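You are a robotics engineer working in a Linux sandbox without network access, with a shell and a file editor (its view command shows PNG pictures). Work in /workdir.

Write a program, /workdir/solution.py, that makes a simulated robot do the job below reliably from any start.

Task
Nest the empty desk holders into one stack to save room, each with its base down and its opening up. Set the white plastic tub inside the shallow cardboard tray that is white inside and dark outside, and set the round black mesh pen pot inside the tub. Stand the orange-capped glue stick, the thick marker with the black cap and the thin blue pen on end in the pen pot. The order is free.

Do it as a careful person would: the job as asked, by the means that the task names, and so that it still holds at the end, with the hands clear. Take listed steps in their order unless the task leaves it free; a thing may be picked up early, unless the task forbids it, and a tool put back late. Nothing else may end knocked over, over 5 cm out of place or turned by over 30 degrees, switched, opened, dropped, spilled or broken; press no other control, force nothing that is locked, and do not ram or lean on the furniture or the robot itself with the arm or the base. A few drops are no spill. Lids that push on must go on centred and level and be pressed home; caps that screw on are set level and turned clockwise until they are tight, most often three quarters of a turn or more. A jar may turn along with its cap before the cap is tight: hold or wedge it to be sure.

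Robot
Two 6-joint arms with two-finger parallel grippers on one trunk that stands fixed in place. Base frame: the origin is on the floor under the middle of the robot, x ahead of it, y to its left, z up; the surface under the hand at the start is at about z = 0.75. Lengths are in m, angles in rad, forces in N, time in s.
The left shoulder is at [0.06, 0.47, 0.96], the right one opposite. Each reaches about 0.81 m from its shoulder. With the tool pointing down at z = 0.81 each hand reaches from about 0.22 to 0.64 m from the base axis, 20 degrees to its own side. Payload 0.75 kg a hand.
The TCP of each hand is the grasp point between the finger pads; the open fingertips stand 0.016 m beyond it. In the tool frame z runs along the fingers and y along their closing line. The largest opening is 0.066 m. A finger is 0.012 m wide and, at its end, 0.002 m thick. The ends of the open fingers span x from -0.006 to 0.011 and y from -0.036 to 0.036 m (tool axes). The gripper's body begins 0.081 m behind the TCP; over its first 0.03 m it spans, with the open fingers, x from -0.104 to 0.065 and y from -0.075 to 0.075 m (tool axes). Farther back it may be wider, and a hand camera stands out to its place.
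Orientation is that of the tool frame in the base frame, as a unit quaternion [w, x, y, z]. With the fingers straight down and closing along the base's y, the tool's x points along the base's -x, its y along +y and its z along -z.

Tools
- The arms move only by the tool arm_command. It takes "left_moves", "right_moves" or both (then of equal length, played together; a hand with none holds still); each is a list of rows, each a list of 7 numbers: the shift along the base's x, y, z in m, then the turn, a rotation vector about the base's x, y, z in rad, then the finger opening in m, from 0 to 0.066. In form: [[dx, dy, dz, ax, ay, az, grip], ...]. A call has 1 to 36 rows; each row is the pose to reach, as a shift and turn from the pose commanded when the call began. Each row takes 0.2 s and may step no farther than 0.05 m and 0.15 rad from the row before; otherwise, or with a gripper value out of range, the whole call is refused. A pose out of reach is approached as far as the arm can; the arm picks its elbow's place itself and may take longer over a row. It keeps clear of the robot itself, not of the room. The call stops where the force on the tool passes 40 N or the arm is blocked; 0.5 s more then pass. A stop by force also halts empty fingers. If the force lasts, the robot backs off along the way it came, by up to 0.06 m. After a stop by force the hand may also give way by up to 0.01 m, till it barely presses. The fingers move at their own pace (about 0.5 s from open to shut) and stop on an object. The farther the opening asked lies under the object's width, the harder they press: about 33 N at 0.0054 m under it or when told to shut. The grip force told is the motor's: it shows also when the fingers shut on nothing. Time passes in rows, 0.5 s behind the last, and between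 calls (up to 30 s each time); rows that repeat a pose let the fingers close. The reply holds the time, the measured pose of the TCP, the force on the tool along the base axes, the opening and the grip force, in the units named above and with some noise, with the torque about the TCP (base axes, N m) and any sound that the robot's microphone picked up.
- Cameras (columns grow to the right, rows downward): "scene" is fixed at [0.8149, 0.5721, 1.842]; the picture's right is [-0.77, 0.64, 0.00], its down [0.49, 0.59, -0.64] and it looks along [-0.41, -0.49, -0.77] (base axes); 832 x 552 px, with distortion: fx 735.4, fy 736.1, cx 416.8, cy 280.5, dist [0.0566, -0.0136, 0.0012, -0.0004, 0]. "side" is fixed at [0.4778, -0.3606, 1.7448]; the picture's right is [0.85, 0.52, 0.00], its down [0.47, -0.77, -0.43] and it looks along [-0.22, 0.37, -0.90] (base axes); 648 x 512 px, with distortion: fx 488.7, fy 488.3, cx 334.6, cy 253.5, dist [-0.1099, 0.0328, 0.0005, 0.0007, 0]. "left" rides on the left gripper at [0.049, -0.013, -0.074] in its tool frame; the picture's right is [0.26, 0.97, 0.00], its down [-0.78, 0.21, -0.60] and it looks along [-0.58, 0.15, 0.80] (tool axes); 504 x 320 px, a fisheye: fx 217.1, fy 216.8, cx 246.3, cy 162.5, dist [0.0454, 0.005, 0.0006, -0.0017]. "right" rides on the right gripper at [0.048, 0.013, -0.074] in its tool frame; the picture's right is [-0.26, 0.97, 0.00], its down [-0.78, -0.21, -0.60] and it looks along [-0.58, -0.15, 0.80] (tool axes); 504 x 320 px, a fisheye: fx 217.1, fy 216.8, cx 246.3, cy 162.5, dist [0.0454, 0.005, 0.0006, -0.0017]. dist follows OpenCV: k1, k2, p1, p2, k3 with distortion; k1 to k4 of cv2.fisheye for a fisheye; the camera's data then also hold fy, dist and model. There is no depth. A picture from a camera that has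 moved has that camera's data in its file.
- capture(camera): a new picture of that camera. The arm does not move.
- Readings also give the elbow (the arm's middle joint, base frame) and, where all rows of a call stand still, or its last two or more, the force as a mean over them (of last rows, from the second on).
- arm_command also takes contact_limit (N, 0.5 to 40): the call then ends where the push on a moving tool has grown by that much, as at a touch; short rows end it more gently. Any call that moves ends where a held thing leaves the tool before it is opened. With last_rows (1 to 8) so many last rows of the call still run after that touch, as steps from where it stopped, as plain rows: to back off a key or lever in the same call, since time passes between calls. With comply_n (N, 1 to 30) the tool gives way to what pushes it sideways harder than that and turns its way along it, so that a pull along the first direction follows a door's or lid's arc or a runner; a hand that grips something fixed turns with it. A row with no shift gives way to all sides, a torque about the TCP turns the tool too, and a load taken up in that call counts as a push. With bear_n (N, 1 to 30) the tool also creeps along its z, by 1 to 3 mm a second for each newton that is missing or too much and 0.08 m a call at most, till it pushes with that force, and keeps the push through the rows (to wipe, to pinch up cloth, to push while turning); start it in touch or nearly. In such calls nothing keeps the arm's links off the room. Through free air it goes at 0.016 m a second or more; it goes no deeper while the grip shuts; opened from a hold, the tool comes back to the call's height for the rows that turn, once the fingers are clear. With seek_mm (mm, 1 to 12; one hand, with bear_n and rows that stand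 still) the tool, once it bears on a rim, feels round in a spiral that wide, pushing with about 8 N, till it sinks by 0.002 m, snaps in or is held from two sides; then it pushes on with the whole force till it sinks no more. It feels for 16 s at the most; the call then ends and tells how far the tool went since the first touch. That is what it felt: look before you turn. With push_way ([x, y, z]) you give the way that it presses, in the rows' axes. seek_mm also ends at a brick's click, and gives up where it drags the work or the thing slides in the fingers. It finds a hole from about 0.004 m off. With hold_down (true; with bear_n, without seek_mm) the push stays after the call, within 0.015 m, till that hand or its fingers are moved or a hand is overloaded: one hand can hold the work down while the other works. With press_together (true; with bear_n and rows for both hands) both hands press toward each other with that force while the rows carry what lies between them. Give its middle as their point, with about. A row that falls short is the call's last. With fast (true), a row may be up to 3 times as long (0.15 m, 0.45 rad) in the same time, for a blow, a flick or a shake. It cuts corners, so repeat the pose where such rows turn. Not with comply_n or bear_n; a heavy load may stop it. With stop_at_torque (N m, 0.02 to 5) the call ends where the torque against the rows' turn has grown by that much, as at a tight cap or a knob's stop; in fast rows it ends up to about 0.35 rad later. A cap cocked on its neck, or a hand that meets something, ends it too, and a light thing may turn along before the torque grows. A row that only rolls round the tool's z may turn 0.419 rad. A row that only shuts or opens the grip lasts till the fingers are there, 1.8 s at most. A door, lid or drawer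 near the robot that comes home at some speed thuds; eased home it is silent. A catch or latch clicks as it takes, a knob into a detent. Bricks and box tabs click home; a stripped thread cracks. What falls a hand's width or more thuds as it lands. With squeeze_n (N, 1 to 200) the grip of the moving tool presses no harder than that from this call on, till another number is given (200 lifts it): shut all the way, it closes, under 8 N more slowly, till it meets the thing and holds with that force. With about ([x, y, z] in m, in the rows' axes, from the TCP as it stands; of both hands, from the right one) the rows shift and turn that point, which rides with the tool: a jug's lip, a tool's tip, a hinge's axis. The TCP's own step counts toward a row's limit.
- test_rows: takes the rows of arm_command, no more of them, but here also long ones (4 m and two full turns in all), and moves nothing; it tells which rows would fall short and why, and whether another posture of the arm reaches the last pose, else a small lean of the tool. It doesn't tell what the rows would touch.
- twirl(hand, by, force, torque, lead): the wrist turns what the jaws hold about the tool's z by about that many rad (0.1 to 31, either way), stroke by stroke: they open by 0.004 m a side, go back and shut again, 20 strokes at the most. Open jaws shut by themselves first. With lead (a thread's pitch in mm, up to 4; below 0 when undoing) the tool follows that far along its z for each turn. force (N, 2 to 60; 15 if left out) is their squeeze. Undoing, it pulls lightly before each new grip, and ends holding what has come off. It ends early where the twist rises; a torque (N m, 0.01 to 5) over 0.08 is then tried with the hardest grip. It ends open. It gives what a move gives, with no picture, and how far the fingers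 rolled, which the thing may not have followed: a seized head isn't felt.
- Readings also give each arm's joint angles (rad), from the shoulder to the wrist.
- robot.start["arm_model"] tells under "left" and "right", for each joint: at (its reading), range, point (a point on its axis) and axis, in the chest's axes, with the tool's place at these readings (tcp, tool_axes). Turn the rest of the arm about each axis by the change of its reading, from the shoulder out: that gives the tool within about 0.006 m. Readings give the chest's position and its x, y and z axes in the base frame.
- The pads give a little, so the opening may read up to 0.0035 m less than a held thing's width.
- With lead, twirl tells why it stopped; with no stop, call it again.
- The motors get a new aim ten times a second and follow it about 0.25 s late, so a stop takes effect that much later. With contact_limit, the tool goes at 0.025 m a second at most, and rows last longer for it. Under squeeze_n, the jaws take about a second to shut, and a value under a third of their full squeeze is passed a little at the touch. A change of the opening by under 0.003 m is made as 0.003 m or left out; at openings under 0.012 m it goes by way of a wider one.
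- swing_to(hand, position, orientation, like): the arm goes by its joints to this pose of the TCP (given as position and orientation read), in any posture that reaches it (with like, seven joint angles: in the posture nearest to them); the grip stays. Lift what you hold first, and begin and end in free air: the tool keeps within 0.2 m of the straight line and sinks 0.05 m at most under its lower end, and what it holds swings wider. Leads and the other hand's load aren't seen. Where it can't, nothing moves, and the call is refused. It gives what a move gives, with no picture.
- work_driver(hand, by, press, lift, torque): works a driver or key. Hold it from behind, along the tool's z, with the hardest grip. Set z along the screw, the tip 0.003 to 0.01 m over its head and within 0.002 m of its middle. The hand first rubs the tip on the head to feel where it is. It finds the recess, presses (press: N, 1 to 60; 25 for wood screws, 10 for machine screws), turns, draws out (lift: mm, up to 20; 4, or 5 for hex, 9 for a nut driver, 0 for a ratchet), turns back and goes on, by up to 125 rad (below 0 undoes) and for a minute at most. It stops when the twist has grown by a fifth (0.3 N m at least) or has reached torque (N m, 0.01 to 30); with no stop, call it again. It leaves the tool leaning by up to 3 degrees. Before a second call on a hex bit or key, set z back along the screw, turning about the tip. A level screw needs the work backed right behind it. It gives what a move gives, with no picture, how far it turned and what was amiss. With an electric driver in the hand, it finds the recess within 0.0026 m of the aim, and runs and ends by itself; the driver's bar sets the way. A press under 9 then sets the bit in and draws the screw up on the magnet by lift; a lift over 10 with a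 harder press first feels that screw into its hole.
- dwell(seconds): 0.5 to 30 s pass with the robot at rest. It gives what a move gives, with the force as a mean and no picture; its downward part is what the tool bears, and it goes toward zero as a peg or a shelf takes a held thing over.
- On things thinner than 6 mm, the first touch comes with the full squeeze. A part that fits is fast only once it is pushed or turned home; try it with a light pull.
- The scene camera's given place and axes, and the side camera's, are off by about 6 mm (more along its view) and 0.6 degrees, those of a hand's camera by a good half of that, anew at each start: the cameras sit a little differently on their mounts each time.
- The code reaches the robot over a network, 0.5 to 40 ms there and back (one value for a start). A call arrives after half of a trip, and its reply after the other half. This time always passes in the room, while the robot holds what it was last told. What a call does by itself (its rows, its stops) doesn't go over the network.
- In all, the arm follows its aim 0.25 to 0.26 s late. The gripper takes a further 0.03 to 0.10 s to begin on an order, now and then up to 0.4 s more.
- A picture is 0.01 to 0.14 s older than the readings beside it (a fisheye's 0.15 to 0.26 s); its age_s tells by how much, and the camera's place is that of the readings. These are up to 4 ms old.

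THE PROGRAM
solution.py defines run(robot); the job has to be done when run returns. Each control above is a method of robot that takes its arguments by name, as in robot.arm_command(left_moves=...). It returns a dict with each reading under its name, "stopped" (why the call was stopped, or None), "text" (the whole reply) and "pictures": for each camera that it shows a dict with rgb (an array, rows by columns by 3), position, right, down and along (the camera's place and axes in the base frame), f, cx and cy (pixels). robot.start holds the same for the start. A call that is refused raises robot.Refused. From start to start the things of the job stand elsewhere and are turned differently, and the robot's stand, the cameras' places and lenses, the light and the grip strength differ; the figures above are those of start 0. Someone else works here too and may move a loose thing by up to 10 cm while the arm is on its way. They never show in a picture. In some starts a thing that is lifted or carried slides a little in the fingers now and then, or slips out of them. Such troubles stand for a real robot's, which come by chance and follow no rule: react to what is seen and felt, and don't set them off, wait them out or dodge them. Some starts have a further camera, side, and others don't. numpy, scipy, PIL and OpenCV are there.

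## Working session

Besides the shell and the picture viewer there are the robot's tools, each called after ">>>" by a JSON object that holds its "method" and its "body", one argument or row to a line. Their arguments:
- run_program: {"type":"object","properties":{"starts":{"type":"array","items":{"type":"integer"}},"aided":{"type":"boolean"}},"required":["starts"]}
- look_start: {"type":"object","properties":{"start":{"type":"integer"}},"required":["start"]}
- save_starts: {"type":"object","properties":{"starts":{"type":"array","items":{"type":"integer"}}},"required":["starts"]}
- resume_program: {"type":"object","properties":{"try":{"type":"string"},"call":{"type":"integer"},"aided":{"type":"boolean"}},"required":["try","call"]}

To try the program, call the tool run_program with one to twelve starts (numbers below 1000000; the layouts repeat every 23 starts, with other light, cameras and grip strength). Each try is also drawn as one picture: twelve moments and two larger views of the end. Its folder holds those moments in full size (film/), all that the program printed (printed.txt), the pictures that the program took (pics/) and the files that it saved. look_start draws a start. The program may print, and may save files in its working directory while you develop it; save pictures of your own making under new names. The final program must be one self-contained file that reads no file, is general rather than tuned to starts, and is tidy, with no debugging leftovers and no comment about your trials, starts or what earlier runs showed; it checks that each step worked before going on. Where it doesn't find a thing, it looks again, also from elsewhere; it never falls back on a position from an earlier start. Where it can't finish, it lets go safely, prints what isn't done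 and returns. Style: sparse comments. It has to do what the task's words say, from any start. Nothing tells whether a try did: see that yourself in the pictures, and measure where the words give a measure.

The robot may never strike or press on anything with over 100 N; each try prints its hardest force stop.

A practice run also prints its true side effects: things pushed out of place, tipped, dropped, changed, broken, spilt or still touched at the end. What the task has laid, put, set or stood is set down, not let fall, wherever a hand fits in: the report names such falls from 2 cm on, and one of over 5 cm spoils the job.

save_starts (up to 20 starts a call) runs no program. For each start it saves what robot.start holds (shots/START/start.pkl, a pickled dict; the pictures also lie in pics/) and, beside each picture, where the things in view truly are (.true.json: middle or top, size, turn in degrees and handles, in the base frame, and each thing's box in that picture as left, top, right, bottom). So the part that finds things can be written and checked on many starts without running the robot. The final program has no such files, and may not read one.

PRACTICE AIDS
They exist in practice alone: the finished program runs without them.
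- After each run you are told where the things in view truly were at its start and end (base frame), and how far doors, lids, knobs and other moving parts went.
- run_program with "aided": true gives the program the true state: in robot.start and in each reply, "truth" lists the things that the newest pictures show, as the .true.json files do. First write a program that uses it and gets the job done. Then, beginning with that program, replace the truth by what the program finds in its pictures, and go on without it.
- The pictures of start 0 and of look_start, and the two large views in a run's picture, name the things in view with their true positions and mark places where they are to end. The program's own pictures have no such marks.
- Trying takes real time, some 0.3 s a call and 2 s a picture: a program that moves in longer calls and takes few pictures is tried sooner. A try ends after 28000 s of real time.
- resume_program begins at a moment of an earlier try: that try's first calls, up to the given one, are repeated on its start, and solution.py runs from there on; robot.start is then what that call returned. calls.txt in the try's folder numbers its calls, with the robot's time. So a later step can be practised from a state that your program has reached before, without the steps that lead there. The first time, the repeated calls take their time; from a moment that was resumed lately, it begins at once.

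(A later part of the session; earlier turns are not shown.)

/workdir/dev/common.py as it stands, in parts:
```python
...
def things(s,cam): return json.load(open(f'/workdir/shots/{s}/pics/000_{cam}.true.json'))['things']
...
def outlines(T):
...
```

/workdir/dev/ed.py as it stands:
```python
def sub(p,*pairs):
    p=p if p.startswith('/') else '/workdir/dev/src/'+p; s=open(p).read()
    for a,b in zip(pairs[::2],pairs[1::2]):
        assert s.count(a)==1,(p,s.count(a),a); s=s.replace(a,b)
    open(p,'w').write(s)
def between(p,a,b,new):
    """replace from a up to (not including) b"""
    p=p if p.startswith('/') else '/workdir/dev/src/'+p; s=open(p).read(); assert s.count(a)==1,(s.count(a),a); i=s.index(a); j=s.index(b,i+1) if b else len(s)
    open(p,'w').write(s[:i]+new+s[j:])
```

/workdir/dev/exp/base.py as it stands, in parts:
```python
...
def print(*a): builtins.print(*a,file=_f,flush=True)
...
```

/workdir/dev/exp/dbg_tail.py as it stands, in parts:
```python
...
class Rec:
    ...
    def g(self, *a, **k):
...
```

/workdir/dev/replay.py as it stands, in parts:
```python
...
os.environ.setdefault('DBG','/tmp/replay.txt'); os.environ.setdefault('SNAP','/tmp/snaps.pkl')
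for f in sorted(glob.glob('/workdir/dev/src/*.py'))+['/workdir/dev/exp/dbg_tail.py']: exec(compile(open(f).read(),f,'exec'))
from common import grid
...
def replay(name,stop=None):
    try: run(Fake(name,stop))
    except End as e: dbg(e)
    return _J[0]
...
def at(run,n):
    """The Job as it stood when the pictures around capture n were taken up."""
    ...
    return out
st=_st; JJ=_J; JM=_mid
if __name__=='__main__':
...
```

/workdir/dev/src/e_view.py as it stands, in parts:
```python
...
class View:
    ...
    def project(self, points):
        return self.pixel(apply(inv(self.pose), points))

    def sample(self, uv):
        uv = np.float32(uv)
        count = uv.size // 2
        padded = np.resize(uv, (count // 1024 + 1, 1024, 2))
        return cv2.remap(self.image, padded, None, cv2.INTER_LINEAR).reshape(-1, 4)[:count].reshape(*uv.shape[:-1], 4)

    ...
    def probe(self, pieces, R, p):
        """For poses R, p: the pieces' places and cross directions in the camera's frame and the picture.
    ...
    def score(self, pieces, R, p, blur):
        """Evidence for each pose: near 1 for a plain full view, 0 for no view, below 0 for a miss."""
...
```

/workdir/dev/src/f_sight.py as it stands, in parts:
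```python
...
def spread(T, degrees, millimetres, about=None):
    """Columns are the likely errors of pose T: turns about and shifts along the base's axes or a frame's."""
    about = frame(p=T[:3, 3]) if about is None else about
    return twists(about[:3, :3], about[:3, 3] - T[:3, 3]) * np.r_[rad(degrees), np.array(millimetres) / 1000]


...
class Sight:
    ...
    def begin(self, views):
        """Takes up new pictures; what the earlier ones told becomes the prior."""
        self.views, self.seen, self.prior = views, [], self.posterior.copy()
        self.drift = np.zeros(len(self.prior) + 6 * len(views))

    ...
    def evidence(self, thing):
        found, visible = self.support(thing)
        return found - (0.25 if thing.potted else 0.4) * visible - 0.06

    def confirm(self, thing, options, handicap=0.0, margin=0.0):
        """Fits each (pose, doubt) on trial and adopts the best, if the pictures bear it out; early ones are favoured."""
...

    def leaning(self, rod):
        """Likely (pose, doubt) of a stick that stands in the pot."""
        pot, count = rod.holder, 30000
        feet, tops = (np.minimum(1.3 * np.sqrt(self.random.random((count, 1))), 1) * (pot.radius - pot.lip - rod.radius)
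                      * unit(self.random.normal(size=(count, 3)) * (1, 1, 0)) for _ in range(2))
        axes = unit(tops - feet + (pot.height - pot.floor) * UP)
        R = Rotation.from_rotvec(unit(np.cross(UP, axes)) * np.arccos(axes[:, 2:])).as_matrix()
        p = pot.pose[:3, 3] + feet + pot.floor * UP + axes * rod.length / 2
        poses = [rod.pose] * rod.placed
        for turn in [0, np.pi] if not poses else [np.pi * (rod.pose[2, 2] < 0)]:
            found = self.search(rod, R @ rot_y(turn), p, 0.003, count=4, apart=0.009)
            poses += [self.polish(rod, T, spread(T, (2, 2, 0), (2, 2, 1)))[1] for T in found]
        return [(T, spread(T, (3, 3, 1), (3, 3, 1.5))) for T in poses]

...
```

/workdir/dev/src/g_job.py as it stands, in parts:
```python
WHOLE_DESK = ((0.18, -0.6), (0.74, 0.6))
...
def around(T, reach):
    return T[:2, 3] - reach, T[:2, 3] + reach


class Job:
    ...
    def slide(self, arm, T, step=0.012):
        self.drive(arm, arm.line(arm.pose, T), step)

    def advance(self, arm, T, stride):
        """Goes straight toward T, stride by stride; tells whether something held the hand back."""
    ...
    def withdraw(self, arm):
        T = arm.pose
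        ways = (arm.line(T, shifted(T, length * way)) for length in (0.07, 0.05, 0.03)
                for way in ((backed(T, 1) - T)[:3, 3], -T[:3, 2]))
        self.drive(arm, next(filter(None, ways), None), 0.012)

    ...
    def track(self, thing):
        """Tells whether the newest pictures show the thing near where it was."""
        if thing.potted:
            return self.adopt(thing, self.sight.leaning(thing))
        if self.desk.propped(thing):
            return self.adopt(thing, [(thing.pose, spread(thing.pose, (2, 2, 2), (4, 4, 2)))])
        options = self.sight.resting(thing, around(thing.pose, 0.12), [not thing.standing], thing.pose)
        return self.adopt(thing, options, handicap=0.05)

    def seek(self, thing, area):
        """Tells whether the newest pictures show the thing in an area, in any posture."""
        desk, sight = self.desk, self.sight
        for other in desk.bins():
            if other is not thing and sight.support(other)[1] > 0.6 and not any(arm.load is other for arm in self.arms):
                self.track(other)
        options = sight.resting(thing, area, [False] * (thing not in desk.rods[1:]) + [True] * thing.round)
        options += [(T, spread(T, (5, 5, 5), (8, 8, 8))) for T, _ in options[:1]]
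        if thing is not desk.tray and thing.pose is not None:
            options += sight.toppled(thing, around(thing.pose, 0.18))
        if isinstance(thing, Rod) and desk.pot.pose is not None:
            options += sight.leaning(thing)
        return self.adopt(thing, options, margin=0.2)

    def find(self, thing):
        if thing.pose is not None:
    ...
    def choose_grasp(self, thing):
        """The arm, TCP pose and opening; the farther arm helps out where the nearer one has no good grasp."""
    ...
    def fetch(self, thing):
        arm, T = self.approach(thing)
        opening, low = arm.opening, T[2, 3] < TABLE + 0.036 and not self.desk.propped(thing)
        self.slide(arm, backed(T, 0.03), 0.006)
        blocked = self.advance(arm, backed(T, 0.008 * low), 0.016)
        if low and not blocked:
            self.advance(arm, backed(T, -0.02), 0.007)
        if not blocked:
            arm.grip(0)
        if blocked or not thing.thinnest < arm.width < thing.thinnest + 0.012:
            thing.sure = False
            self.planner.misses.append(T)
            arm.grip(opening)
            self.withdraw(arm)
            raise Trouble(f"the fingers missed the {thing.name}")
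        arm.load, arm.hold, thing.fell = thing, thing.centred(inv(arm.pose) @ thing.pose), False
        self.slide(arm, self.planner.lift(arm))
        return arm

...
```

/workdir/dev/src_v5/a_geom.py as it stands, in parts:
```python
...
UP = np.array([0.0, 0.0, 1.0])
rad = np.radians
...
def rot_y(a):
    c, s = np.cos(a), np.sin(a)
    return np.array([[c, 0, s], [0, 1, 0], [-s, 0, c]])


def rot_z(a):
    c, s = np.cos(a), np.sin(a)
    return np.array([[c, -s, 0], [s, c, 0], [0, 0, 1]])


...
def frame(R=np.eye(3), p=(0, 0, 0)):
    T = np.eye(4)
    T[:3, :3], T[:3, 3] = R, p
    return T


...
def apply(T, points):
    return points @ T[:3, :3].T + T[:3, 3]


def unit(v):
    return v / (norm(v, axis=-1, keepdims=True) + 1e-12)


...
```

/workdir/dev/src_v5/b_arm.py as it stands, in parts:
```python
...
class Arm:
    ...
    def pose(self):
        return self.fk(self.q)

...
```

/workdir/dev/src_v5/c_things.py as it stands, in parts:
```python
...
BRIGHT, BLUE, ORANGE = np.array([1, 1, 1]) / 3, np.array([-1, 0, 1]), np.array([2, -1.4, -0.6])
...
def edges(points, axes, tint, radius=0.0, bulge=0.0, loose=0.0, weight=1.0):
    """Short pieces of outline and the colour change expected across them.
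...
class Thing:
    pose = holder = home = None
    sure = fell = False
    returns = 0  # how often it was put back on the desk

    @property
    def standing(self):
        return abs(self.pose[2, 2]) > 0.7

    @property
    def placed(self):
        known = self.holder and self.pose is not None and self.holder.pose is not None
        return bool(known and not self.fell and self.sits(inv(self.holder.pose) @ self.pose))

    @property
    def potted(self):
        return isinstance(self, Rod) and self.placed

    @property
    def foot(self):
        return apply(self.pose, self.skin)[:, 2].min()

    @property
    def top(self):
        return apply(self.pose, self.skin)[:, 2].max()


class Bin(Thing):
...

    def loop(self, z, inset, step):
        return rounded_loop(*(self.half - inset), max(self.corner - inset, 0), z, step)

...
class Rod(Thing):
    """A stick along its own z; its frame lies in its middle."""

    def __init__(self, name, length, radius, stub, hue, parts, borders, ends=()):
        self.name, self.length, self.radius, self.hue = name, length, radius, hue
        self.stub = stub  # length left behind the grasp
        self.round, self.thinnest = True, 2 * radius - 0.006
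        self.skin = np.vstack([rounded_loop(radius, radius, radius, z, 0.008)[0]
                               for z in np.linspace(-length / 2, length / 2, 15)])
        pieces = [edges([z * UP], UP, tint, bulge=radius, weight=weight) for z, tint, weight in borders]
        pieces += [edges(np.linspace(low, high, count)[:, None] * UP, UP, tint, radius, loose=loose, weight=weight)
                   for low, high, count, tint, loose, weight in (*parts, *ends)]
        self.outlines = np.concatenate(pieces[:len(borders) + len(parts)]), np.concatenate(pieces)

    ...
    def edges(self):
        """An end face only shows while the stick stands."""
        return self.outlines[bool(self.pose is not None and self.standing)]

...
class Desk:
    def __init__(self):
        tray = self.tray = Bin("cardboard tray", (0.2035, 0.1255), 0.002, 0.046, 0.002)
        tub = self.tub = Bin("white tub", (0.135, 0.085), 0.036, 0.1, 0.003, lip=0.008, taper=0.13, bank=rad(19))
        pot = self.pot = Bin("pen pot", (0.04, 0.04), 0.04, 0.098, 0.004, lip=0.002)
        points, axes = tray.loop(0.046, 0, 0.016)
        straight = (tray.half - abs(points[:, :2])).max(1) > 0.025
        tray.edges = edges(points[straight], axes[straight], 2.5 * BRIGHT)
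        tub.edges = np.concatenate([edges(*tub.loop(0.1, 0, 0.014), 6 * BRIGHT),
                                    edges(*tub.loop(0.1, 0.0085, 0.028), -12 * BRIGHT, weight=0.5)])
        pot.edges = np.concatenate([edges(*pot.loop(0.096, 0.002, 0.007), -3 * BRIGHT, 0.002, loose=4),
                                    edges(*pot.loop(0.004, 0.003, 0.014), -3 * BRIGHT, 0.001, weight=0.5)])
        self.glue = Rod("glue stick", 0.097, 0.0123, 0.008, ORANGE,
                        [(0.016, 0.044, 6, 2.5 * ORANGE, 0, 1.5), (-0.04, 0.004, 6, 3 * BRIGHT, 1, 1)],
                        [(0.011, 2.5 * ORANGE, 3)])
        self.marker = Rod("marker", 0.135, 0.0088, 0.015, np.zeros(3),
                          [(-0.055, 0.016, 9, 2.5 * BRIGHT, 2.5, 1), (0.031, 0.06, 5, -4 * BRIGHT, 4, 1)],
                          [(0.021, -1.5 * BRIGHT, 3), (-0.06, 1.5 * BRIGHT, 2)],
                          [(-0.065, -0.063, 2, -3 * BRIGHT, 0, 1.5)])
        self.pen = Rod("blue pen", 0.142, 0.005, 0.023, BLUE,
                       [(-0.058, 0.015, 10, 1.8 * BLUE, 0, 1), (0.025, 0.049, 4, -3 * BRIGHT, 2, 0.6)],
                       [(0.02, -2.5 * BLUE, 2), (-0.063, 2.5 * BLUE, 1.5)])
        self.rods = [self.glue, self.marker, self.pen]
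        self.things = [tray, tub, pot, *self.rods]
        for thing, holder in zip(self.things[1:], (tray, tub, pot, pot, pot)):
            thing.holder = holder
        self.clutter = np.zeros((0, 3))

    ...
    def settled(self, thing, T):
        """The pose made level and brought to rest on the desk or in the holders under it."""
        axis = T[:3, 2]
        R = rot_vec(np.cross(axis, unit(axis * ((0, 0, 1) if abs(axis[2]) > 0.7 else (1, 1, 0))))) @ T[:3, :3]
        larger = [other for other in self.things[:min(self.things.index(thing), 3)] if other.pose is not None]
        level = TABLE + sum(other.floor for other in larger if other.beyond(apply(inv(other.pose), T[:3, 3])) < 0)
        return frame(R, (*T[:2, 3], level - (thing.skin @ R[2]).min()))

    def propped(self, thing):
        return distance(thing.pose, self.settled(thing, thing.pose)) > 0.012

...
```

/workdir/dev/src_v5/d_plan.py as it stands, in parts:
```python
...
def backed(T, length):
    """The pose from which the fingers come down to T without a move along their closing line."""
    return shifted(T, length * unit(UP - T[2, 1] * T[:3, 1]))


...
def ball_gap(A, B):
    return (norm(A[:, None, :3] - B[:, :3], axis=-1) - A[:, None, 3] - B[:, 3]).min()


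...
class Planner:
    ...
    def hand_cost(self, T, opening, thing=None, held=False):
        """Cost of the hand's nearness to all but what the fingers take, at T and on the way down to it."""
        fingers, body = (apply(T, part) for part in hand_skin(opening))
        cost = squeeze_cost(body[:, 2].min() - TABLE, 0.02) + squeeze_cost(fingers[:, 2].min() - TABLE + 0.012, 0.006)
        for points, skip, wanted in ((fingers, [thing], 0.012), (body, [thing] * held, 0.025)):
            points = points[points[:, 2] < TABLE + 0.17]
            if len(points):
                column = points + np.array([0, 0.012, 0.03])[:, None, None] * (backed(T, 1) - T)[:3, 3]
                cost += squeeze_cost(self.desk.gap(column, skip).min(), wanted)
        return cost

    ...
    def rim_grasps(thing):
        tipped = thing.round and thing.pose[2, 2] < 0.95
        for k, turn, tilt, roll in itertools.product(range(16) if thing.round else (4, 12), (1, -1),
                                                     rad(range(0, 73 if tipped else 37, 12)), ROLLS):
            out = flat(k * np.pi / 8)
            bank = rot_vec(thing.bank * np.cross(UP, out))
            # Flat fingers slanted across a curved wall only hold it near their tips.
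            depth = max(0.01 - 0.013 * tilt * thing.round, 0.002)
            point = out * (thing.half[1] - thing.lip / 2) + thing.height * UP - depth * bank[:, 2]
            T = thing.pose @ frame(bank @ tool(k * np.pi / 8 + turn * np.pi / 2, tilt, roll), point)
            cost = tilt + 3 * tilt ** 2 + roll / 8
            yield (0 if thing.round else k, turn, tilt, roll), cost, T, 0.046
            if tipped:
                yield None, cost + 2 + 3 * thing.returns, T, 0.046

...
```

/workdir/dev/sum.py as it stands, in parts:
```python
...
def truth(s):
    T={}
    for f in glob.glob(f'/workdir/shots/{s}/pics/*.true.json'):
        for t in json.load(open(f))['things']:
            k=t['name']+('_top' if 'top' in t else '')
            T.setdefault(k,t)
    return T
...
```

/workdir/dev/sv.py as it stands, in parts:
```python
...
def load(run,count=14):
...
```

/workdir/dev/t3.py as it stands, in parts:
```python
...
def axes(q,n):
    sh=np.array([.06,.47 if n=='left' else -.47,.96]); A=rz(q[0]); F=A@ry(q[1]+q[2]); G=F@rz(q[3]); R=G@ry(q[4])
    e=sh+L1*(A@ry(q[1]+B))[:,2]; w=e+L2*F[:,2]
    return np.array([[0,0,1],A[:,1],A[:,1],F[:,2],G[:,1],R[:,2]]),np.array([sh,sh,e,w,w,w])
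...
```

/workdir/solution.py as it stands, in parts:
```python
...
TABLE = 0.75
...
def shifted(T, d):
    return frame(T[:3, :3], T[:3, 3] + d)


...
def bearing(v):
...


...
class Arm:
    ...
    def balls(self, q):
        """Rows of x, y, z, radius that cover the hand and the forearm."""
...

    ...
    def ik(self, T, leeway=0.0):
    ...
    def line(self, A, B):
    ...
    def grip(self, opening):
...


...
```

View /workdir/view/a.png

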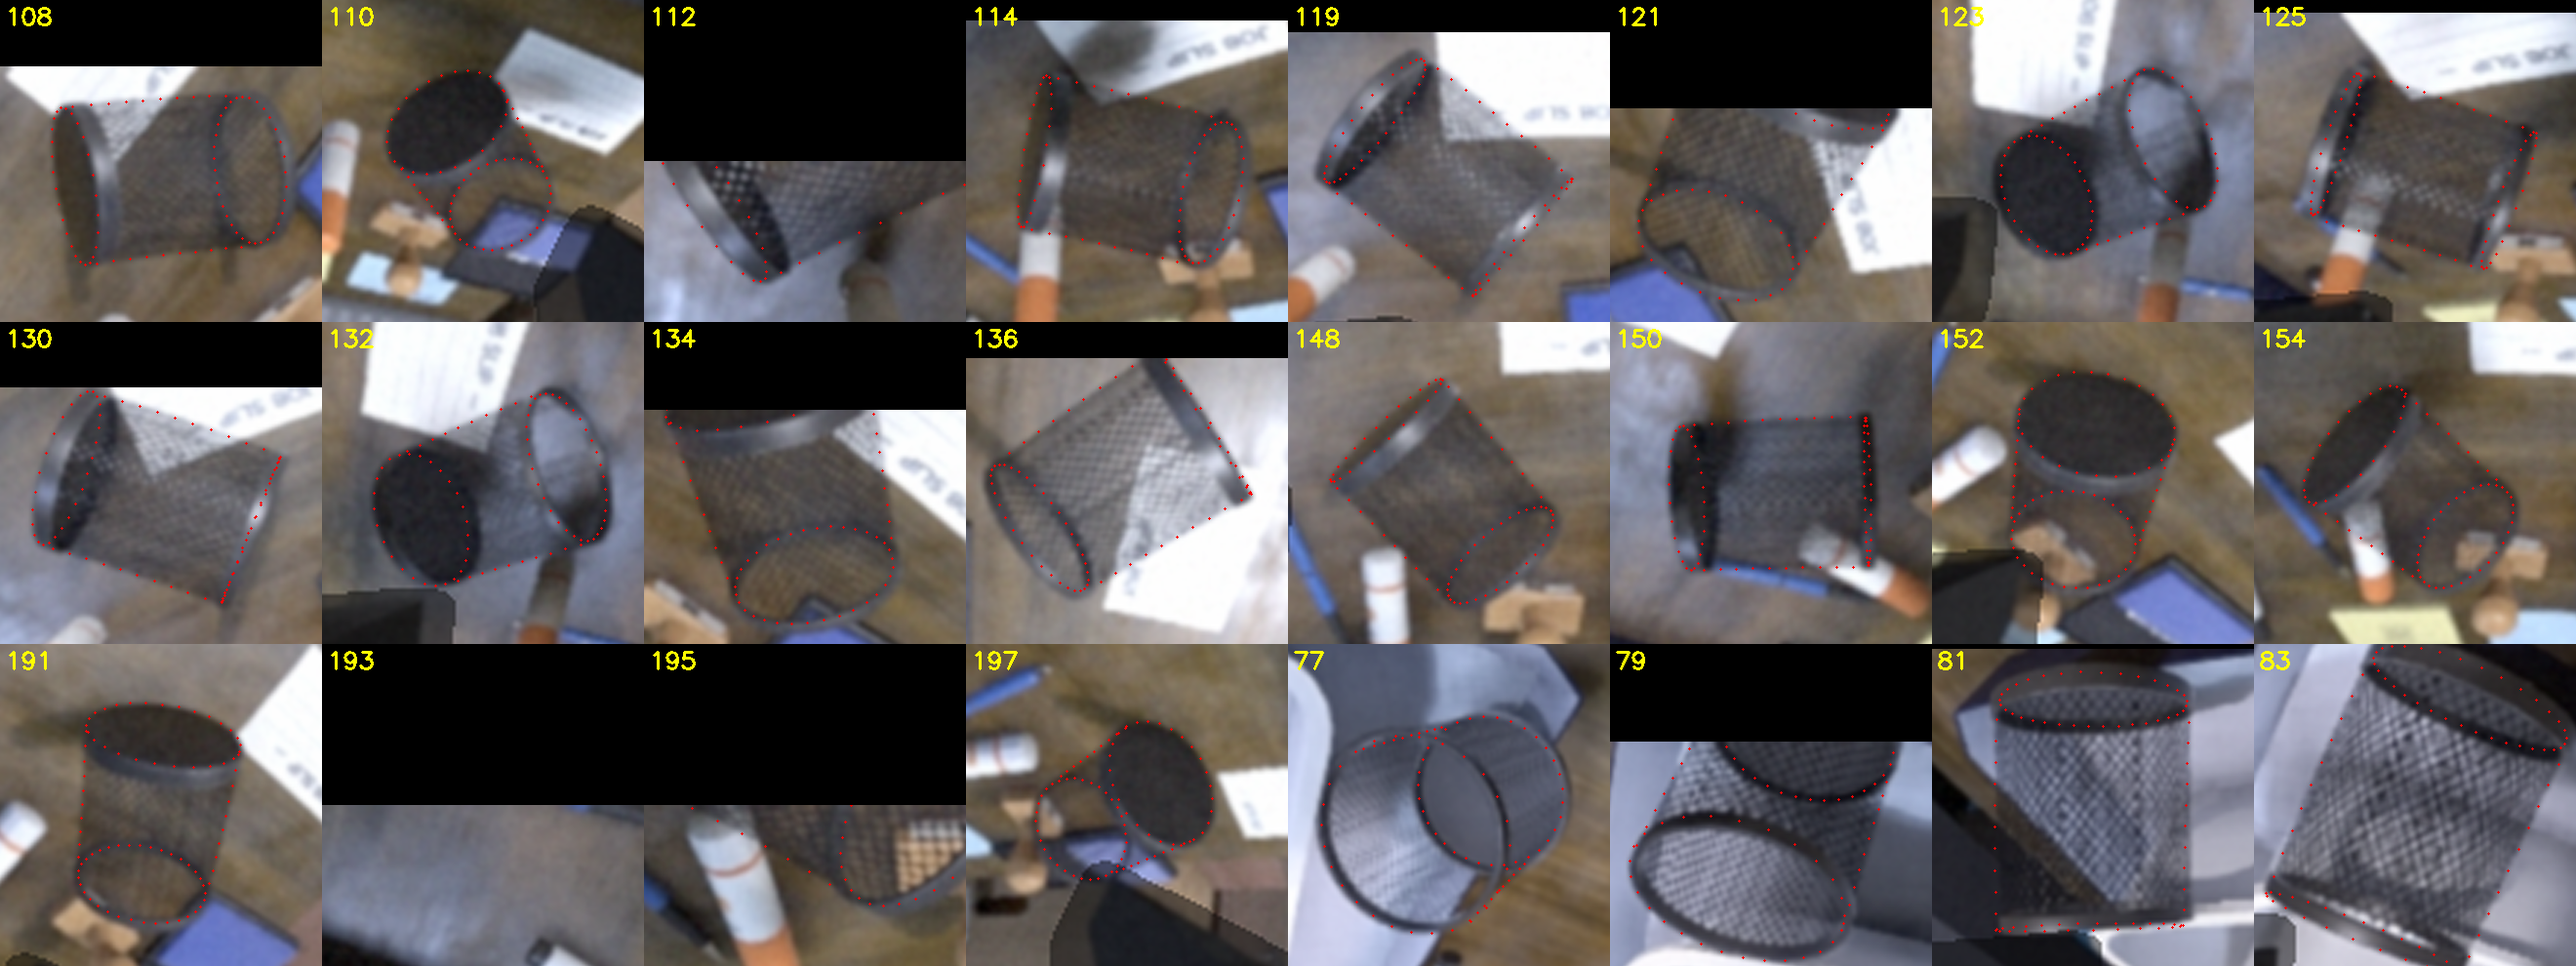

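```bash
cd /workdir/dev; cat > /tmp/a5.py <<'E'
import sys; sys.path.insert(0,'/workdir/dev')
from replay import *
np.set_printoptions(precision=2)
def outl(pot):
    rim=edges(*pot.loop(0.095, 0.001, 0.007), -3 * BRIGHT, 0.002, loose=4)
    base=edges(*pot.loop(0.003, 0.001, 0.009), -5 * BRIGHT)
    side=edges(np.linspace(.008,.088,10)[:,None]*UP,UP,-7*BRIGHT,0.039,weight=2)
    return np.concatenate([rim,base,side])
FL=frame(rot_y(np.pi),.098*UP)
for run,ns in (('017_start113',((108,41,90),(116,41,90),(119,41,90),(127,41,90),(130,41,90),(138,41,90),(140,41,90),(148,29,90),(160,29,90),(192,29,90))),('013_start75',((80,-90,31),))):
    for n,az,ti in ns:
        J=at(run,n); pot=J.desk.pot; pot.edges=outl(pot); t=J.robot.truth['pen pot']; R=rot_z(rad(az))@rot_y(rad(ti)); T=frame(R,t['centre']-R[:,2]*.049+(np.array([4,-5,0])/1e3 if ti==90 else 0)); out=[]
        for F in (T@FL,T):
            J.sight.confirm(pot,[(F,spread(F,(1,1,3),(5,5,2)))],margin=-9); out.append(round(float(J.sight.evidence(pot)),2))
        disc=pot.loop(0,.015,.008)[0]; pts=apply(pot.pose,np.array([disc,disc+.098*UP])); ratio=[]
        for v in J.sight.views:
            c=v.sample(v.project(pts))
            if c[...,3].mean(1).min()>.3: ratio.append(np.log(np.average(c[0,:,:3].mean(1),weights=c[0,:,3])/np.average(c[1,:,:3].mean(1),weights=c[1,:,3])))
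        print(run,n,'flip/true',out,st(pot),np.array(ratio))
E
python3 /tmp/a5.py
```

```text
017_start113 108 flip/true [0.6, 1.21] pen pot @[366 368 790] lean 90 sup 2.54/3.18 err [ 4 -6  0] tilt 90 [-0.39 -1.27 -0.23]
017_start113 116 flip/true [0.29, 0.18] pen pot @[366 371 791] lean 90 sup 0.51/0.68 err [ 4 -3  1] tilt 90 [-0.32]
017_start113 119 flip/true [1.0, 0.91] pen pot @[366 369 790] lean 90 sup 2.34/3.42 err [ 4 -5  0] tilt 90 [-0.24 -1.21  0.26]
017_start113 127 flip/true [0.19, 0.17] pen pot @[367 368 790] lean 90 sup 0.48/0.63 err [ 5 -6  0] tilt 90 []
017_start113 130 flip/true [1.02, 1.09] pen pot @[367 369 790] lean 90 sup 2.54/3.48 err [ 5 -5  0] tilt 90 [-0.29 -1.34  0.71]
017_start113 138 flip/true [0.26, 0.2] pen pot @[366 372 792] lean 90 sup 0.54/0.68 err [ 4 -2  2] tilt 90 [-0.47]
017_start113 140 flip/true [0.24, 0.21] pen pot @[375 362 791] lean 90 sup 0.55/0.70 err [ 4 -2  1] tilt 90 [-0.46]
017_start113 148 flip/true [0.83, 1.2] pen pot @[404 321 789] lean 90 sup 2.78/3.81 err [ 4 -5  0] tilt 90 [ 0.22  0.33 -0.97 -0.84]
017_start113 160 flip/true [1.69, 2.29] pen pot @[405 321 790] lean 89 sup 5.25/7.25 err [ 5 -5  1] tilt 90 [-0.67 -0.58  0.15  0.37  0.04  0.34  0.81]
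017_start113 192 flip/true [0.41, 0.79] pen pot @[404 322 790] lean 90 sup 1.68/2.07 err [ 4 -4  1] tilt 90 [-0.64 -0.92]
013_start75 80 flip/true [1.15, 1.26] pen pot @[341 116 830] lean 30 sup 2.67/3.37 err [1 0 1] tilt 33 [-0.56 -0.89 -1.25 -0.45]
```

```bash
cd /workdir/dev; python3 - <<'E'
from ed import *
sub('/tmp/a5.py',"ratio.append(np.log(np.average(c[0,:,:3].mean(1),weights=c[0,:,3])/np.average(c[1,:,:3].mean(1),weights=c[1,:,3])))",
"""ratio.append(f"c{unit(t['centre']-v.pose[:3,3])@pot.pose[:3,2]:+.2f} "+' '.join(f'{np.median(g):.0f}~{g.std():.0f}' for g in (c[k,c[k,:,3]>.99,:3].mean(1) for k in (0,1))))""","print(run,n,'flip/true',out,st(pot),np.array(ratio))","print(n,ratio)")
E
python3 /tmp/a5.py
```

```text
108 ['c+0.37 36~8 56~5', 'c+0.74 19~3 56~21', 'c+0.27 41~9 55~6']
116 ['c-0.47 24~4 25~14']
119 ['c-0.10 74~19 75~34', 'c-0.57 22~2 81~41', 'c-0.01 72~32 50~25']
127 []
130 ['c-0.15 61~26 72~26', 'c-0.53 20~1 85~40', 'c+0.17 147~24 75~12']
138 ['c-0.48 21~3 30~12']
140 ['c-0.49 23~5 33~21']
148 ['c+0.24 63~11 50~3', 'c-0.10 22~28 22~11', 'c+0.72 26~2 54~24', 'c+0.47 26~4 50~21']
160 ['c+0.55 28~5 51~20', 'c+0.44 30~2 49~17', 'c+0.24 55~14 50~7', 'c-0.03 81~31 57~17', 'c+0.29 52~18 62~8', 'c+0.02 93~45 67~17', 'c+0.06 119~41 58~10']
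192 ['c+0.48 26~2 50~7', 'c+0.75 27~2 53~30']
80 ['c-0.91 63~9 110~42', 'c-0.69 36~2 82~26', 'c-0.13 46~6 160~25', 'c-0.11 38~10 50~23']
```

```bash
cd /workdir/dev; grep -n "\.edges\|backed(\|withdraw(" src/*.py exp/dbg_tail.py *.py | cut -c1-170
```

```text
src/c_things.py:136:        tray.edges = edges(points[straight], axes[straight], 2.5 * BRIGHT)
src/c_things.py:137:        tub.edges = np.concatenate([edges(*tub.loop(0.1, 0, 0.014), 6 * BRIGHT),
src/c_things.py:139:        pot.edges = np.concatenate([edges(*pot.loop(0.096, 0.002, 0.007), -3 * BRIGHT, 0.002, loose=4),
src/d_plan.py:6:def backed(T, length):
src/d_plan.py:50:                column = points + np.array([0, 0.012, 0.03])[:, None, None] * (backed(T, 1) - T)[:3, 3]
src/d_plan.py:184:            q, above = arm.ik(T), arm.ik(backed(T, 0.06))
src/e_view.py:129:        pieces = thing.edges
src/f_sight.py:73:            scores = sum(np.maximum(view.score(thing.edges, R, p, blur), 0) for view in views or self.views)
src/f_sight.py:80:        for pieces, keep in ((thing.edges[1::4], 3000), (thing.edges, 300)):
src/g_job.py:35:                self.withdraw(hand)
src/g_job.py:58:    def withdraw(self, arm):
src/g_job.py:61:                for way in ((backed(T, 1) - T)[:3, 3], -T[:3, 2]))
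src/g_job.py:184:            if ball_gap(arm.other.balls(arm.other.q), arm.balls(arm.ik(backed(T, 0.06)))) < 0.08:
src/g_job.py:187:                move(arm, backed(T, height))
src/g_job.py:192:                    self.withdraw(arm)
src/g_job.py:196:                    self.withdraw(arm)
src/g_job.py:206:        self.slide(arm, backed(T, 0.03), 0.006)
src/g_job.py:207:        blocked = self.advance(arm, backed(T, 0.008 * low), 0.016)
src/g_job.py:209:            self.advance(arm, backed(T, -0.02), 0.007)
src/g_job.py:216:            self.withdraw(arm)
src/g_job.py:287:        self.withdraw(arm)
lab.py:30:        P,n,size,uv,step=(a[0] for a in view.probe(th.edges,T[None,:3,:3],T[None,:3,3])); r=th.edges['radius'][:,None]/size*(th.edges['radius'][:,None]>.003)
replay.py:27:        P,n,size,uv,step,_=(a[0] for a in view.probe(th.edges,T[None,:3,:3],T[None,:3,3])); r=th.edges['radius'][:,None]/size*(th.edges['radius'][:,None]>.00
```

```bash
cd /workdir/dev; python3 - <<'E'
from ed import *
sub('c_things.py','''    @property
    def standing(self):
        return abs(self.pose[2, 2]) > 0.7
''','''    def outline(self, turns):
        """A thing shows other edges when it stands than when it lies."""
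        return self.outlines[bool(abs(turns[..., 2, 2]).mean() > 0.7)]

    @property
    def standing(self):
        return abs(self.pose[2, 2]) > 0.7
''','''    @property
    def edges(self):
        """An end face only shows while the stick stands."""
        return self.outlines[bool(self.pose is not None and self.standing)]

''','','''    def loop(self, z, inset, step):
''','''    @property
    def way_out(self):
        return unit(UP + self.pose[:3, 2])

    def loop(self, z, inset, step):
''','''    """A stick along its own z; its frame lies in its middle."""

''','''    """A stick along its own z; its frame lies in its middle."""

    way_out = UP

''')
between('c_things.py','        tray.edges =','        self.glue =','''        tray.outlines = [edges(points[straight], axes[straight], 2.5 * BRIGHT)] * 2
        tub.outlines = [np.r_[edges(*tub.loop(0.1, 0, 0.014), 6 * BRIGHT),
                              edges(*tub.loop(0.1, 0.0085, 0.028), -12 * BRIGHT, weight=0.5)]] * 2
        rim = edges(*pot.loop(0.096, 0.002, 0.007), -3 * BRIGHT, 0.002, loose=4)
        mesh = edges(np.linspace(0.008, 0.088, 10)[:, None] * UP, UP, -7 * BRIGHT, 0.039, weight=2)
        pot.outlines = [np.r_[rim, edges(*pot.loop(0.003, 0.001, 0.009), -5 * BRIGHT), mesh],
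                        np.r_[rim, edges(*pot.loop(0.004, 0.003, 0.014), -3 * BRIGHT, 0.001, weight=0.5)]]
''')
sub('d_plan.py','''def backed(T, length):
    """The pose from which the fingers come down to T without a move along their closing line."""
    return shifted(T, length * unit(UP - T[2, 1] * T[:3, 1]))
''','''def backed(T, length, way):
    """The pose from which the fingers come to T without a move along their closing line."""
    return shifted(T, length * unit(way - way @ T[:3, 1] * T[:3, 1]))
''','''        for points, skip, wanted in (''','''        way = (backed(T, 1, thing.way_out if thing and not held else UP) - T)[:3, 3]
        for points, skip, wanted in (''','[:, None, None] * (backed(T, 1) - T)[:3, 3]','[:, None, None] * way',
'arm.ik(backed(T, 0.06))','arm.ik(backed(T, 0.06, thing.way_out))','73 if tipped else 37','49 if tipped else 37',
'max(0.01 - 0.013 * tilt * thing.round, 0.002)','0.01 - 0.013 * tilt * thing.round')
sub('e_view.py','pieces = thing.edges','pieces = thing.outline(T)')
sub('f_sight.py','view.score(thing.edges, R, p, blur)','view.score(thing.outline(T), R, p, blur)',
'((thing.edges[1::4], 3000), (thing.edges, 300))','((thing.outline(R)[1::4], 3000), (thing.outline(R), 300))',
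'''    def leaning(self, rod):
''','''    def righted(self, pot, T):
        """The outline of a tipped pot fits either way round; its base is the darker end."""
        ends, votes = apply(T, np.array([pot.loop(z, 0.015, 0.008)[0] for z in (0, pot.height)])), 0
        for view in self.views:
            colours, end_on = view.sample(view.project(ends)), unit(ends.mean((0, 1)) - view.pose[:3, 3]) @ T[:3, 2]
            base, mouth = np.log(colours[..., :3].mean((1, 2)) + 5)
            votes += (mouth - base) * colours[..., 3].mean(1).min() ** 2 * end_on ** 4
        return T if votes >= 0 or T[2, 2] > 0.95 else T @ frame(rot_y(np.pi), pot.height * UP)

    def leaning(self, rod):
''')
sub('g_job.py','''    def withdraw(self, arm):
        T = arm.pose
        ways = (arm.line(T, shifted(T, length * way)) for length in (0.07, 0.05, 0.03)
                for way in ((backed(T, 1) - T)[:3, 3], -T[:3, 2]))
''','''    def withdraw(self, arm, way_out=UP):
        T = arm.pose
        ways = (arm.line(T, backed(T, length, way)) for length in (0.07, 0.05, 0.03) for way in (way_out, -T[:3, 2]))
''','''        if self.desk.propped(thing):
            return self.adopt''','''        if self.desk.propped(thing) or thing is self.desk.pot and not thing.standing:
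            return self.adopt''','''            options += sight.leaning(thing)
''','''            options += sight.leaning(thing)
        if thing is desk.pot:
            options = [(sight.righted(thing, T), doubt) for T, doubt in options]
''','''            if ball_gap(arm.other.balls(arm.other.q), arm.balls(arm.ik(backed(T, 0.06)))) < 0.08:
''','''            if ball_gap(arm.other.balls(arm.other.q), arm.balls(arm.ik(backed(T, 0.06, thing.way_out)))) < 0.08:
''','move(arm, backed(T, height))','move(arm, backed(T, height, thing.way_out))')
between('g_job.py','        opening, low = arm.opening','        if not blocked:','''        opening, way = arm.opening, thing.way_out
        low = isinstance(thing, Rod) and T[2, 3] < TABLE + 0.036 and not self.desk.propped(thing)
        self.slide(arm, backed(T, 0.03, way), 0.006)
        blocked = self.advance(arm, backed(T, 0.008 * low, way), 0.016)
        if low and not blocked:
            self.advance(arm, backed(T, -0.02, way), 0.007)
''')
sub('g_job.py','''            arm.grip(opening)
            self.withdraw(arm)
''','''            arm.grip(opening)
            self.withdraw(arm, way)
''')
sub('/workdir/dev/replay.py',"view.probe(th.edges,","view.probe(th.outline(T),","r=th.edges['radius'][:,None]/size*(th.edges['radius'][:,None]>.003)","r=th.outline(T)['radius'][:,None]/size*(th.outline(T)['radius'][:,None]>.003)")
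E
cat > mkresume.py <<'E'
"""mkresume.py RUN n [fallen thing index ...]: dev build that starts from the state of RUN at the first pictures after call n."""
import sys,pickle,base64,os
run,n=sys.argv[1],int(sys.argv[2]); S=pickle.load(open(f'/workdir/runs/{run}/snaps.pkl','rb')); s=next(s for s in S if min(s['shots'])>n)
os.system('/workdir/dev/build.sh')
open('/workdir/solution.py','a').write(f'''
import base64
def _restore(J):
    s = pickle.loads(base64.b64decode({base64.b64encode(pickle.dumps(s))!r}))
    for t, (T, u) in zip(J.desk.things, s['things']): t.pose, t.sure = T, u
    for a, (o, m, l, h, op) in zip(J.arms, s['arms']): a.offset, a.mount, a.hold, a.opening, a.load = o, m, h, op, l and J.desk.things[l]
    for k in {[int(k) for k in sys.argv[3:]]}: J.desk.things[k].fell = True
    J.desk.clutter = s['clutter']; J.desk.tub.home = J.desk.tub.pose; J.sight.posterior = s['post'].copy(); J.sight.begin([])
Job.survey = _restore
''')
E
cat > /tmp/a4.py <<'E'
import sys; sys.path.insert(0,'/workdir/dev')
from replay import *
for run,ns in [(('017_start113',(108,119,130,148,160)),),(('017_start113',(90,192,205)),('013_start75',(80,)))][int(sys.argv[1])]:
    for n in ns:
        J=at(run,n); pot=J.desk.pot; big=len(J.sight.views)>6
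        if n>186: pot.pose=J.desk.settled(pot,frame(rot_y(np.pi/2),(.37,.37,0)))
        r=J.seek(pot,WHOLE_DESK if big else around(pot.pose,.2)); t=J.robot.truth['pen pot']
        try: g=J.choose_grasp(pot); g=g[0].name+' '+str(JD(g[1]))
        except Trouble as e: g=e
        print(run,n,r,st(pot),'az',round(np.degrees(bearing(pot.pose[:3,2]))),t['yaw'],g,flush=True)
E
sed -i 's/^st=_st; JJ=_J; JM=_mid/st=_st; JJ=_J; JM=_mid; JD=_desc/' replay.py
(python3 /tmp/a4.py 0 > /tmp/o0 & python3 /tmp/a4.py 1 > /tmp/o1; wait); cat /tmp/o0 /tmp/o1; sed -n '104,108p' ../runs/017_start113/calls.txt | cut -c1-150
```

```text
017_start113 108 True pen pot @[366 368 789] lean 90 sup 2.48/3.17 err [ 4 -6 -1] tilt 90 az 41 -48.0 left [419 378 817] h-112 t66 camhi
017_start113 119 True pen pot @[371 373 789] lean 90 sup 2.29/3.49 err [ 9 -1 -1] tilt 90 az 41 -48.0 left [425 383 817] h-112 t65 camhi
017_start113 130 True pen pot @[368 371 789] lean 90 sup 2.69/3.51 err [ 6 -3 -1] tilt 90 az 42 -48.0 left [422 381 817] h-111 t65 camhi
017_start113 148 True pen pot @[403 321 790] lean 90 sup 2.77/3.81 err [ 3 -5  1] tilt 90 az 29 -61.0 the pen pot is out of reach
017_start113 160 True pen pot @[404 321 790] lean 90 sup 5.33/7.29 err [ 4 -5  1] tilt 90 az 29 -61.0 the pen pot is out of reach
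017_start113 90 True pen pot @[254 261 799] lean 0 sup 2.86/4.00 err [ 4 -2  0] tilt 0 az 16 -121.0 left [282 288 840] h-46 t12 camlow
017_start113 192 True pen pot @[403 320 790] lean 90 sup 1.66/2.05 err [ 3 -6  1] tilt 90 az 28 -61.0 the pen pot is out of reach
017_start113 205 True pen pot @[404 321 790] lean 90 sup 4.42/5.87 err [ 4 -5  1] tilt 90 az 28 -61.0 the pen pot is out of reach
013_start75 80 True pen pot @[341 117 831] lean 30 sup 2.49/3.43 err [1 1 2] tilt 33 az -90 -101.0 left [304  83 862] h42 t11 camhi
104 240.8 s arm_command
105 242.9 s arm_command
106 247.5 s arm_command
107 249.7 s arm_command
108 249.7 s capture/workdir/dev/src/c_things.py:28: RuntimeWarning: Mean of empty slice.
  return self.outlines[bool(abs(turns[..., 2, 2]).mean() > 0.7)]
numpy/_core/_methods.py:144: RuntimeWarning: invalid value encountered in scalar divide
  ret = ret.dtype.type(ret / rcount)
```

```bash
cd /workdir/dev; python3 - <<'E'
from ed import *
sub('c_things.py','''        return self.outlines[bool(abs(turns[..., 2, 2]).mean() > 0.7)]''','''        return self.outlines[bool((abs(turns[..., 2, 2]) - 0.7).sum() > 0)]''')
E
python3 mkresume.py 017_start113 105 2
```

```text
1592 ../solution.py
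```

>>> {"method": "resume_program", "body": {
  "try": "017_start113",
  "call": 105,
  "aided": true
}}

```text
start 113: the program ran to its end; ended at 617 s after 184 calls; force stops 0; side effects: none; picture: runs/018_start113/film.png
truly, at the start (base frame, m): white tub middle [0.396, -0.232, 0.8], turned 177.0 degrees; cardboard tray top [0.438, -0.034, 0.751], turned -93.0 degrees; pen pot middle [0.284, 0.286, 0.799], turned -136.0 degrees; white tub top [0.396, -0.232, 0.753], turned 177.0 degrees; glue stick middle [0.407, 0.287, 0.798], turned 12.0 degrees; pen pot top [0.284, 0.286, 0.754], turned -136.0 degrees; marker pen middle [0.548, 0.131, 0.759], turned -12.0 degrees; pen middle [0.457, 0.224, 0.755], turned 3.0 degrees; cardboard tray middle [0.43, -0.031, 0.773], turned -93.0 degrees; rubber stamp middle [0.497, 0.363, 0.789], turned -103.0 degrees; loose job slip middle [0.316, 0.423, 0.751], its own corners [[0.284, 0.479, 0.75], [0.274, 0.374, 0.75], [0.347, 0.367, 0.75], [0.357, 0.472, 0.75]], 100% lying open; ink pad middle [0.474, 0.474, 0.757], turned -91.0 degrees; slip pad middle [0.611, 0.256, 0.754], turned -88.0 degrees; ink pad lid middle [0.548, 0.472, 0.755], turned to 178.0 degrees (shut 0.0, open 178.0)
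truly, at the end (base frame, m): white tub middle [0.391, -0.024, 0.802], turned 177.0 degrees; cardboard tray top [0.438, -0.034, 0.751], turned -93.0 degrees; pen pot middle [0.396, -0.027, 0.804], turned -150.0 degrees; white tub top [0.391, -0.024, 0.754], turned 177.0 degrees; glue stick middle [0.403, -0.039, 0.807], turned -45.0 degrees; pen pot top [0.396, -0.027, 0.759], turned -150.0 degrees; marker pen middle [0.381, -0.017, 0.826], turned -90.0 degrees; pen middle [0.391, -0.027, 0.818], turned 30.0 degrees; paper scrap middle [0.37, -0.523, 0.752], turned 157.0 degrees; paper scrap middle [0.394, -0.517, 0.753], turned -174.0 degrees; paper scrap middle [0.388, -0.54, 0.751], turned -134.0 degrees; paper scrap middle [0.393, -0.479, 0.752], turned 175.0 degrees; loose job slip middle [0.316, 0.423, 0.751], its own corners [[0.284, 0.479, 0.75], [0.274, 0.374, 0.75], [0.347, 0.367, 0.75], [0.357, 0.472, 0.75]], 100% lying open; ink pad middle [0.474, 0.474, 0.757], turned -91.0 degrees; stapler arm middle [0.551, -0.626, 0.79], turned to -0.0 degrees (shut 0.0, open 5.0); staple magazine middle [0.552, -0.61, 0.774], slid to 0.0 (shut 0.0, open 0.06)
truly, parts that move: ink pad lid turns from 0 (shut) to 178 (open) degrees: 178 at the start, 178 to 178 on the way, 178 at the end; stapler arm turns from 0 (shut) to 5 (open) degrees: -0 at the start, -0 to -0 on the way, -0 at the end; staple magazine slides from 0 (shut) to 60 (open) mm: 0 at the start, 0 to 0 on the way, 0 at the end; staple carrier turns from 0 (shut) to 10 (open) degrees: -0 at the start, -0 to -0 on the way, -0 at the end; punch lever turns from 0 (shut) to 17 (open) degrees: -0 at the start, -0 to -0 on the way, -0 at the end; punch pins slides from 0 (shut) to 9 (open) mm: -0 at the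 start, -0 to -0 on the way, -0 at the end
```

```bash
cd /workdir; cat runs/018_start113/printed.txt; awk '$1>=8 && $1<=90' runs/018_start113/dbg.txt | grep -v "tray\|go r" | cut -c1-175
```

```text
  8    go l [319 436 962] h-107 t45 camlow e[-2 -3 -3] 0.5d w66.0 
  9     track True white tub @[391 -26 802] lean 0 sup 1.36/1.52 err [ 0 -2  0] tilt 0 
  9    seek True pen pot @[366 369 790] lean 90 sup 1.91/2.40 err [ 4 -5  0] tilt 90 
  9   find pen pot @[366 369 790] lean 90 sup 1.91/2.40 err [ 4 -5  0] tilt 90 
  9   fetch === pen pot
  9    best_grasp 2.5 [419 379 818] h-112 t65 camhi 
 10    go l [440 430 842] h-112 t65 camhi e[2 2 1] 0.7d w45.8 
 11    track True pen pot @[368 373 791] lean 89 sup 0.75/0.85 err [ 6 -1  1] tilt 90 
 11    best_grasp 3.0 [422 382 819] h-112 t65 camhi 
 12    slide l [435 414 835] h-112 t65 camhi e[-1  0 -2] 0.3d w45.8 
 13    track True pen pot @[370 372 791] lean 89 sup 0.69/0.81 err [ 8 -2  1] tilt 90 
 13    best_grasp 2.8 [423 383 820] h-111 t64 camhi 
 14    slide l [433 408 832] h-111 t64 camhi e[1 0 2] 0.2d w45.8 
 16    advance l [423 383 820] h-111 t64 camhi e[1 0 2] 0.2d w45.8 lag[1, 2] 
 18    slide l [424 382 860] h-111 t64 camhi e[-1  0  3] 0.9d w4.0 
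 20    go l [379 -63 980] h-19 t36 camlow e[ 0  1 -3] 0.7d w3.8 
 22     track True white tub @[392 -29 802] lean 0 sup 0.98/1.10 err [ 1 -5  0] tilt 0 
 22    inspect True pen pot @[391 -24 927] lean 3 sup 0.77/1.04 err [-2 -4 -1] tilt 5 hold [29 41 40] [-0.62, -0.04, -0.78] 
 23    slide l [375 -64 967] h-23 t38 camlow e[ 1  1 -3] 0.2d w3.8 
 25     track True white tub @[392 -29 802] lean 0 sup 0.96/1.10 err [ 1 -5  0] tilt 0 
 25    inspect True pen pot @[393 -26 912] lean 2 sup 0.79/1.04 err [ 0 -3 -1] tilt 5 hold [29 43 41] [-0.62, -0.07, -0.78] 
 26    slide l [376 -63 968] h-27 t38 camlow e[-1 -1 -1] 0.2d w3.8 
 32    advance l [376 -63 865] h-27 t38 camlow e[0 0 0] 0.3d w3.6 lag[3, -3, 0, -3, -1, 0] 
 35    advance l [376 -63 833] h-27 t38 camlow e[-1 -2 24] 0.9d w3.8 TOUCH lag[0, 5] 
 37     track True white tub @[392 -29 802] lean 0 sup 0.83/0.88 err [ 1 -5  0] tilt 0 
 37    inspect True pen pot @[393 -28 805] lean 5 sup 0.77/0.98 err [ 0 -1 -1] tilt 4 hold [29 46 40] [-0.59, -0.15, -0.79] 
 39    review ===
 40     go l [ 300  520 1080] h0 t0 camlow e[ 2 -1  4] 0.5d w25.8 
 48     track True white tub @[392 -30 802] lean 0 sup 3.23/3.41 err [ 1 -6  0] tilt 0 
 48     track True pen pot @[397 -32 803] lean 1 sup 3.15/3.81 err [ 1 -5 -1] tilt 0 
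 48   fetch === glue stick
 48    best_grasp 3.3 [413 283 845] h-1 t24 camlow 
 49    go l [413 284 905] h-1 t24 camlow e[ 0 -1 -2] 0.5d w55.8 
 50    track True glue stick @[411 283 799] lean 0 sup 0.64/1.00 err [ 4 -4  1] tilt 0 
 50    best_grasp 3.5 [411 283 845] h-0 t24 camlow 
 51    slide l [411 283 883] h-0 t24 camlow e[ 1  2 -1] 0.4d w55.8 
 52    track True glue stick @[411 283 799] lean 0 sup 0.67/1.00 err [ 4 -4  1] tilt 0 
 52    best_grasp 3.4 [411 283 845] h-1 t24 camlow 
 53    slide l [411 283 875] h-1 t24 camlow e[0 0 1] 0.3d w55.8 
 55    advance l [411 283 845] h-1 t24 camlow e[1 0 1] 0.2d w55.8 lag[0, 1] 
 57    slide l [412 283 885] h-1 t24 camlow e[-1  2 -1] 0.7d w23.6 
 59    go l [401 -41 980] h-56 t24 camlow e[ 2  1 -3] 0.3d w23.6 
 63     track True pen pot @[398 -33 804] lean 0 sup 1.81/2.31 err [ 2 -6  0] tilt 0 
 63    inspect True glue stick @[402 -41 932] lean 1 sup 1.28/2.08 err [ 2 -4  1] tilt 0 hold [20  0 42] [-0.41, 0.01, -0.91] 
 64    slide l [402 -42 964] h-56 t24 camlow e[0 0 0] 0.3d w23.6 
 68     track True pen pot @[397 -32 804] lean 0 sup 1.84/2.33 err [ 1 -5  0] tilt 0 
 68    inspect True glue stick @[402 -43 917] lean 1 sup 1.24/2.08 err [ 2 -5  0] tilt 0 hold [19 -1 42] [-0.39, 0.02, -0.92] 
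 69    slide l [402 -41 962] h-56 t23 camlow e[-1  0  1] 0.2d w23.6 
 75    advance l [402 -41 862] h-56 t23 camlow e[ 0  0 -1] 0.4d w23.6 lag[1, -1, 0, 0, 1, -1] 
 78    advance l [402 -41 830] h-56 t23 camlow e[ 1 -2 24] 0.8d w23.6 TOUCH lag[0, 5] 
 80    review ===
 81     go l [ 300  520 1080] h0 t0 camlow e[-1 -2  1] 0.6d w33.6 
 89     track True white tub @[393 -29 802] lean 0 sup 3.16/3.32 err [ 2 -5  0] tilt 0 
 89     track True pen pot @[397 -32 803] lean 1 sup 3.11/3.65 err [ 1 -5 -1] tilt 0 
 89     track True glue stick @[404 -44 808] lean 1 sup 1.81/2.44 err [ 1 -5  1] tilt 0 
 89   fetch === marker
 89    best_grasp 2.6 [500 139 770] h-13 t35 camlow 
 90    go l [500 139 830] h-13 t35 camlow e[1 2 0] 0.2d w39.6 
```

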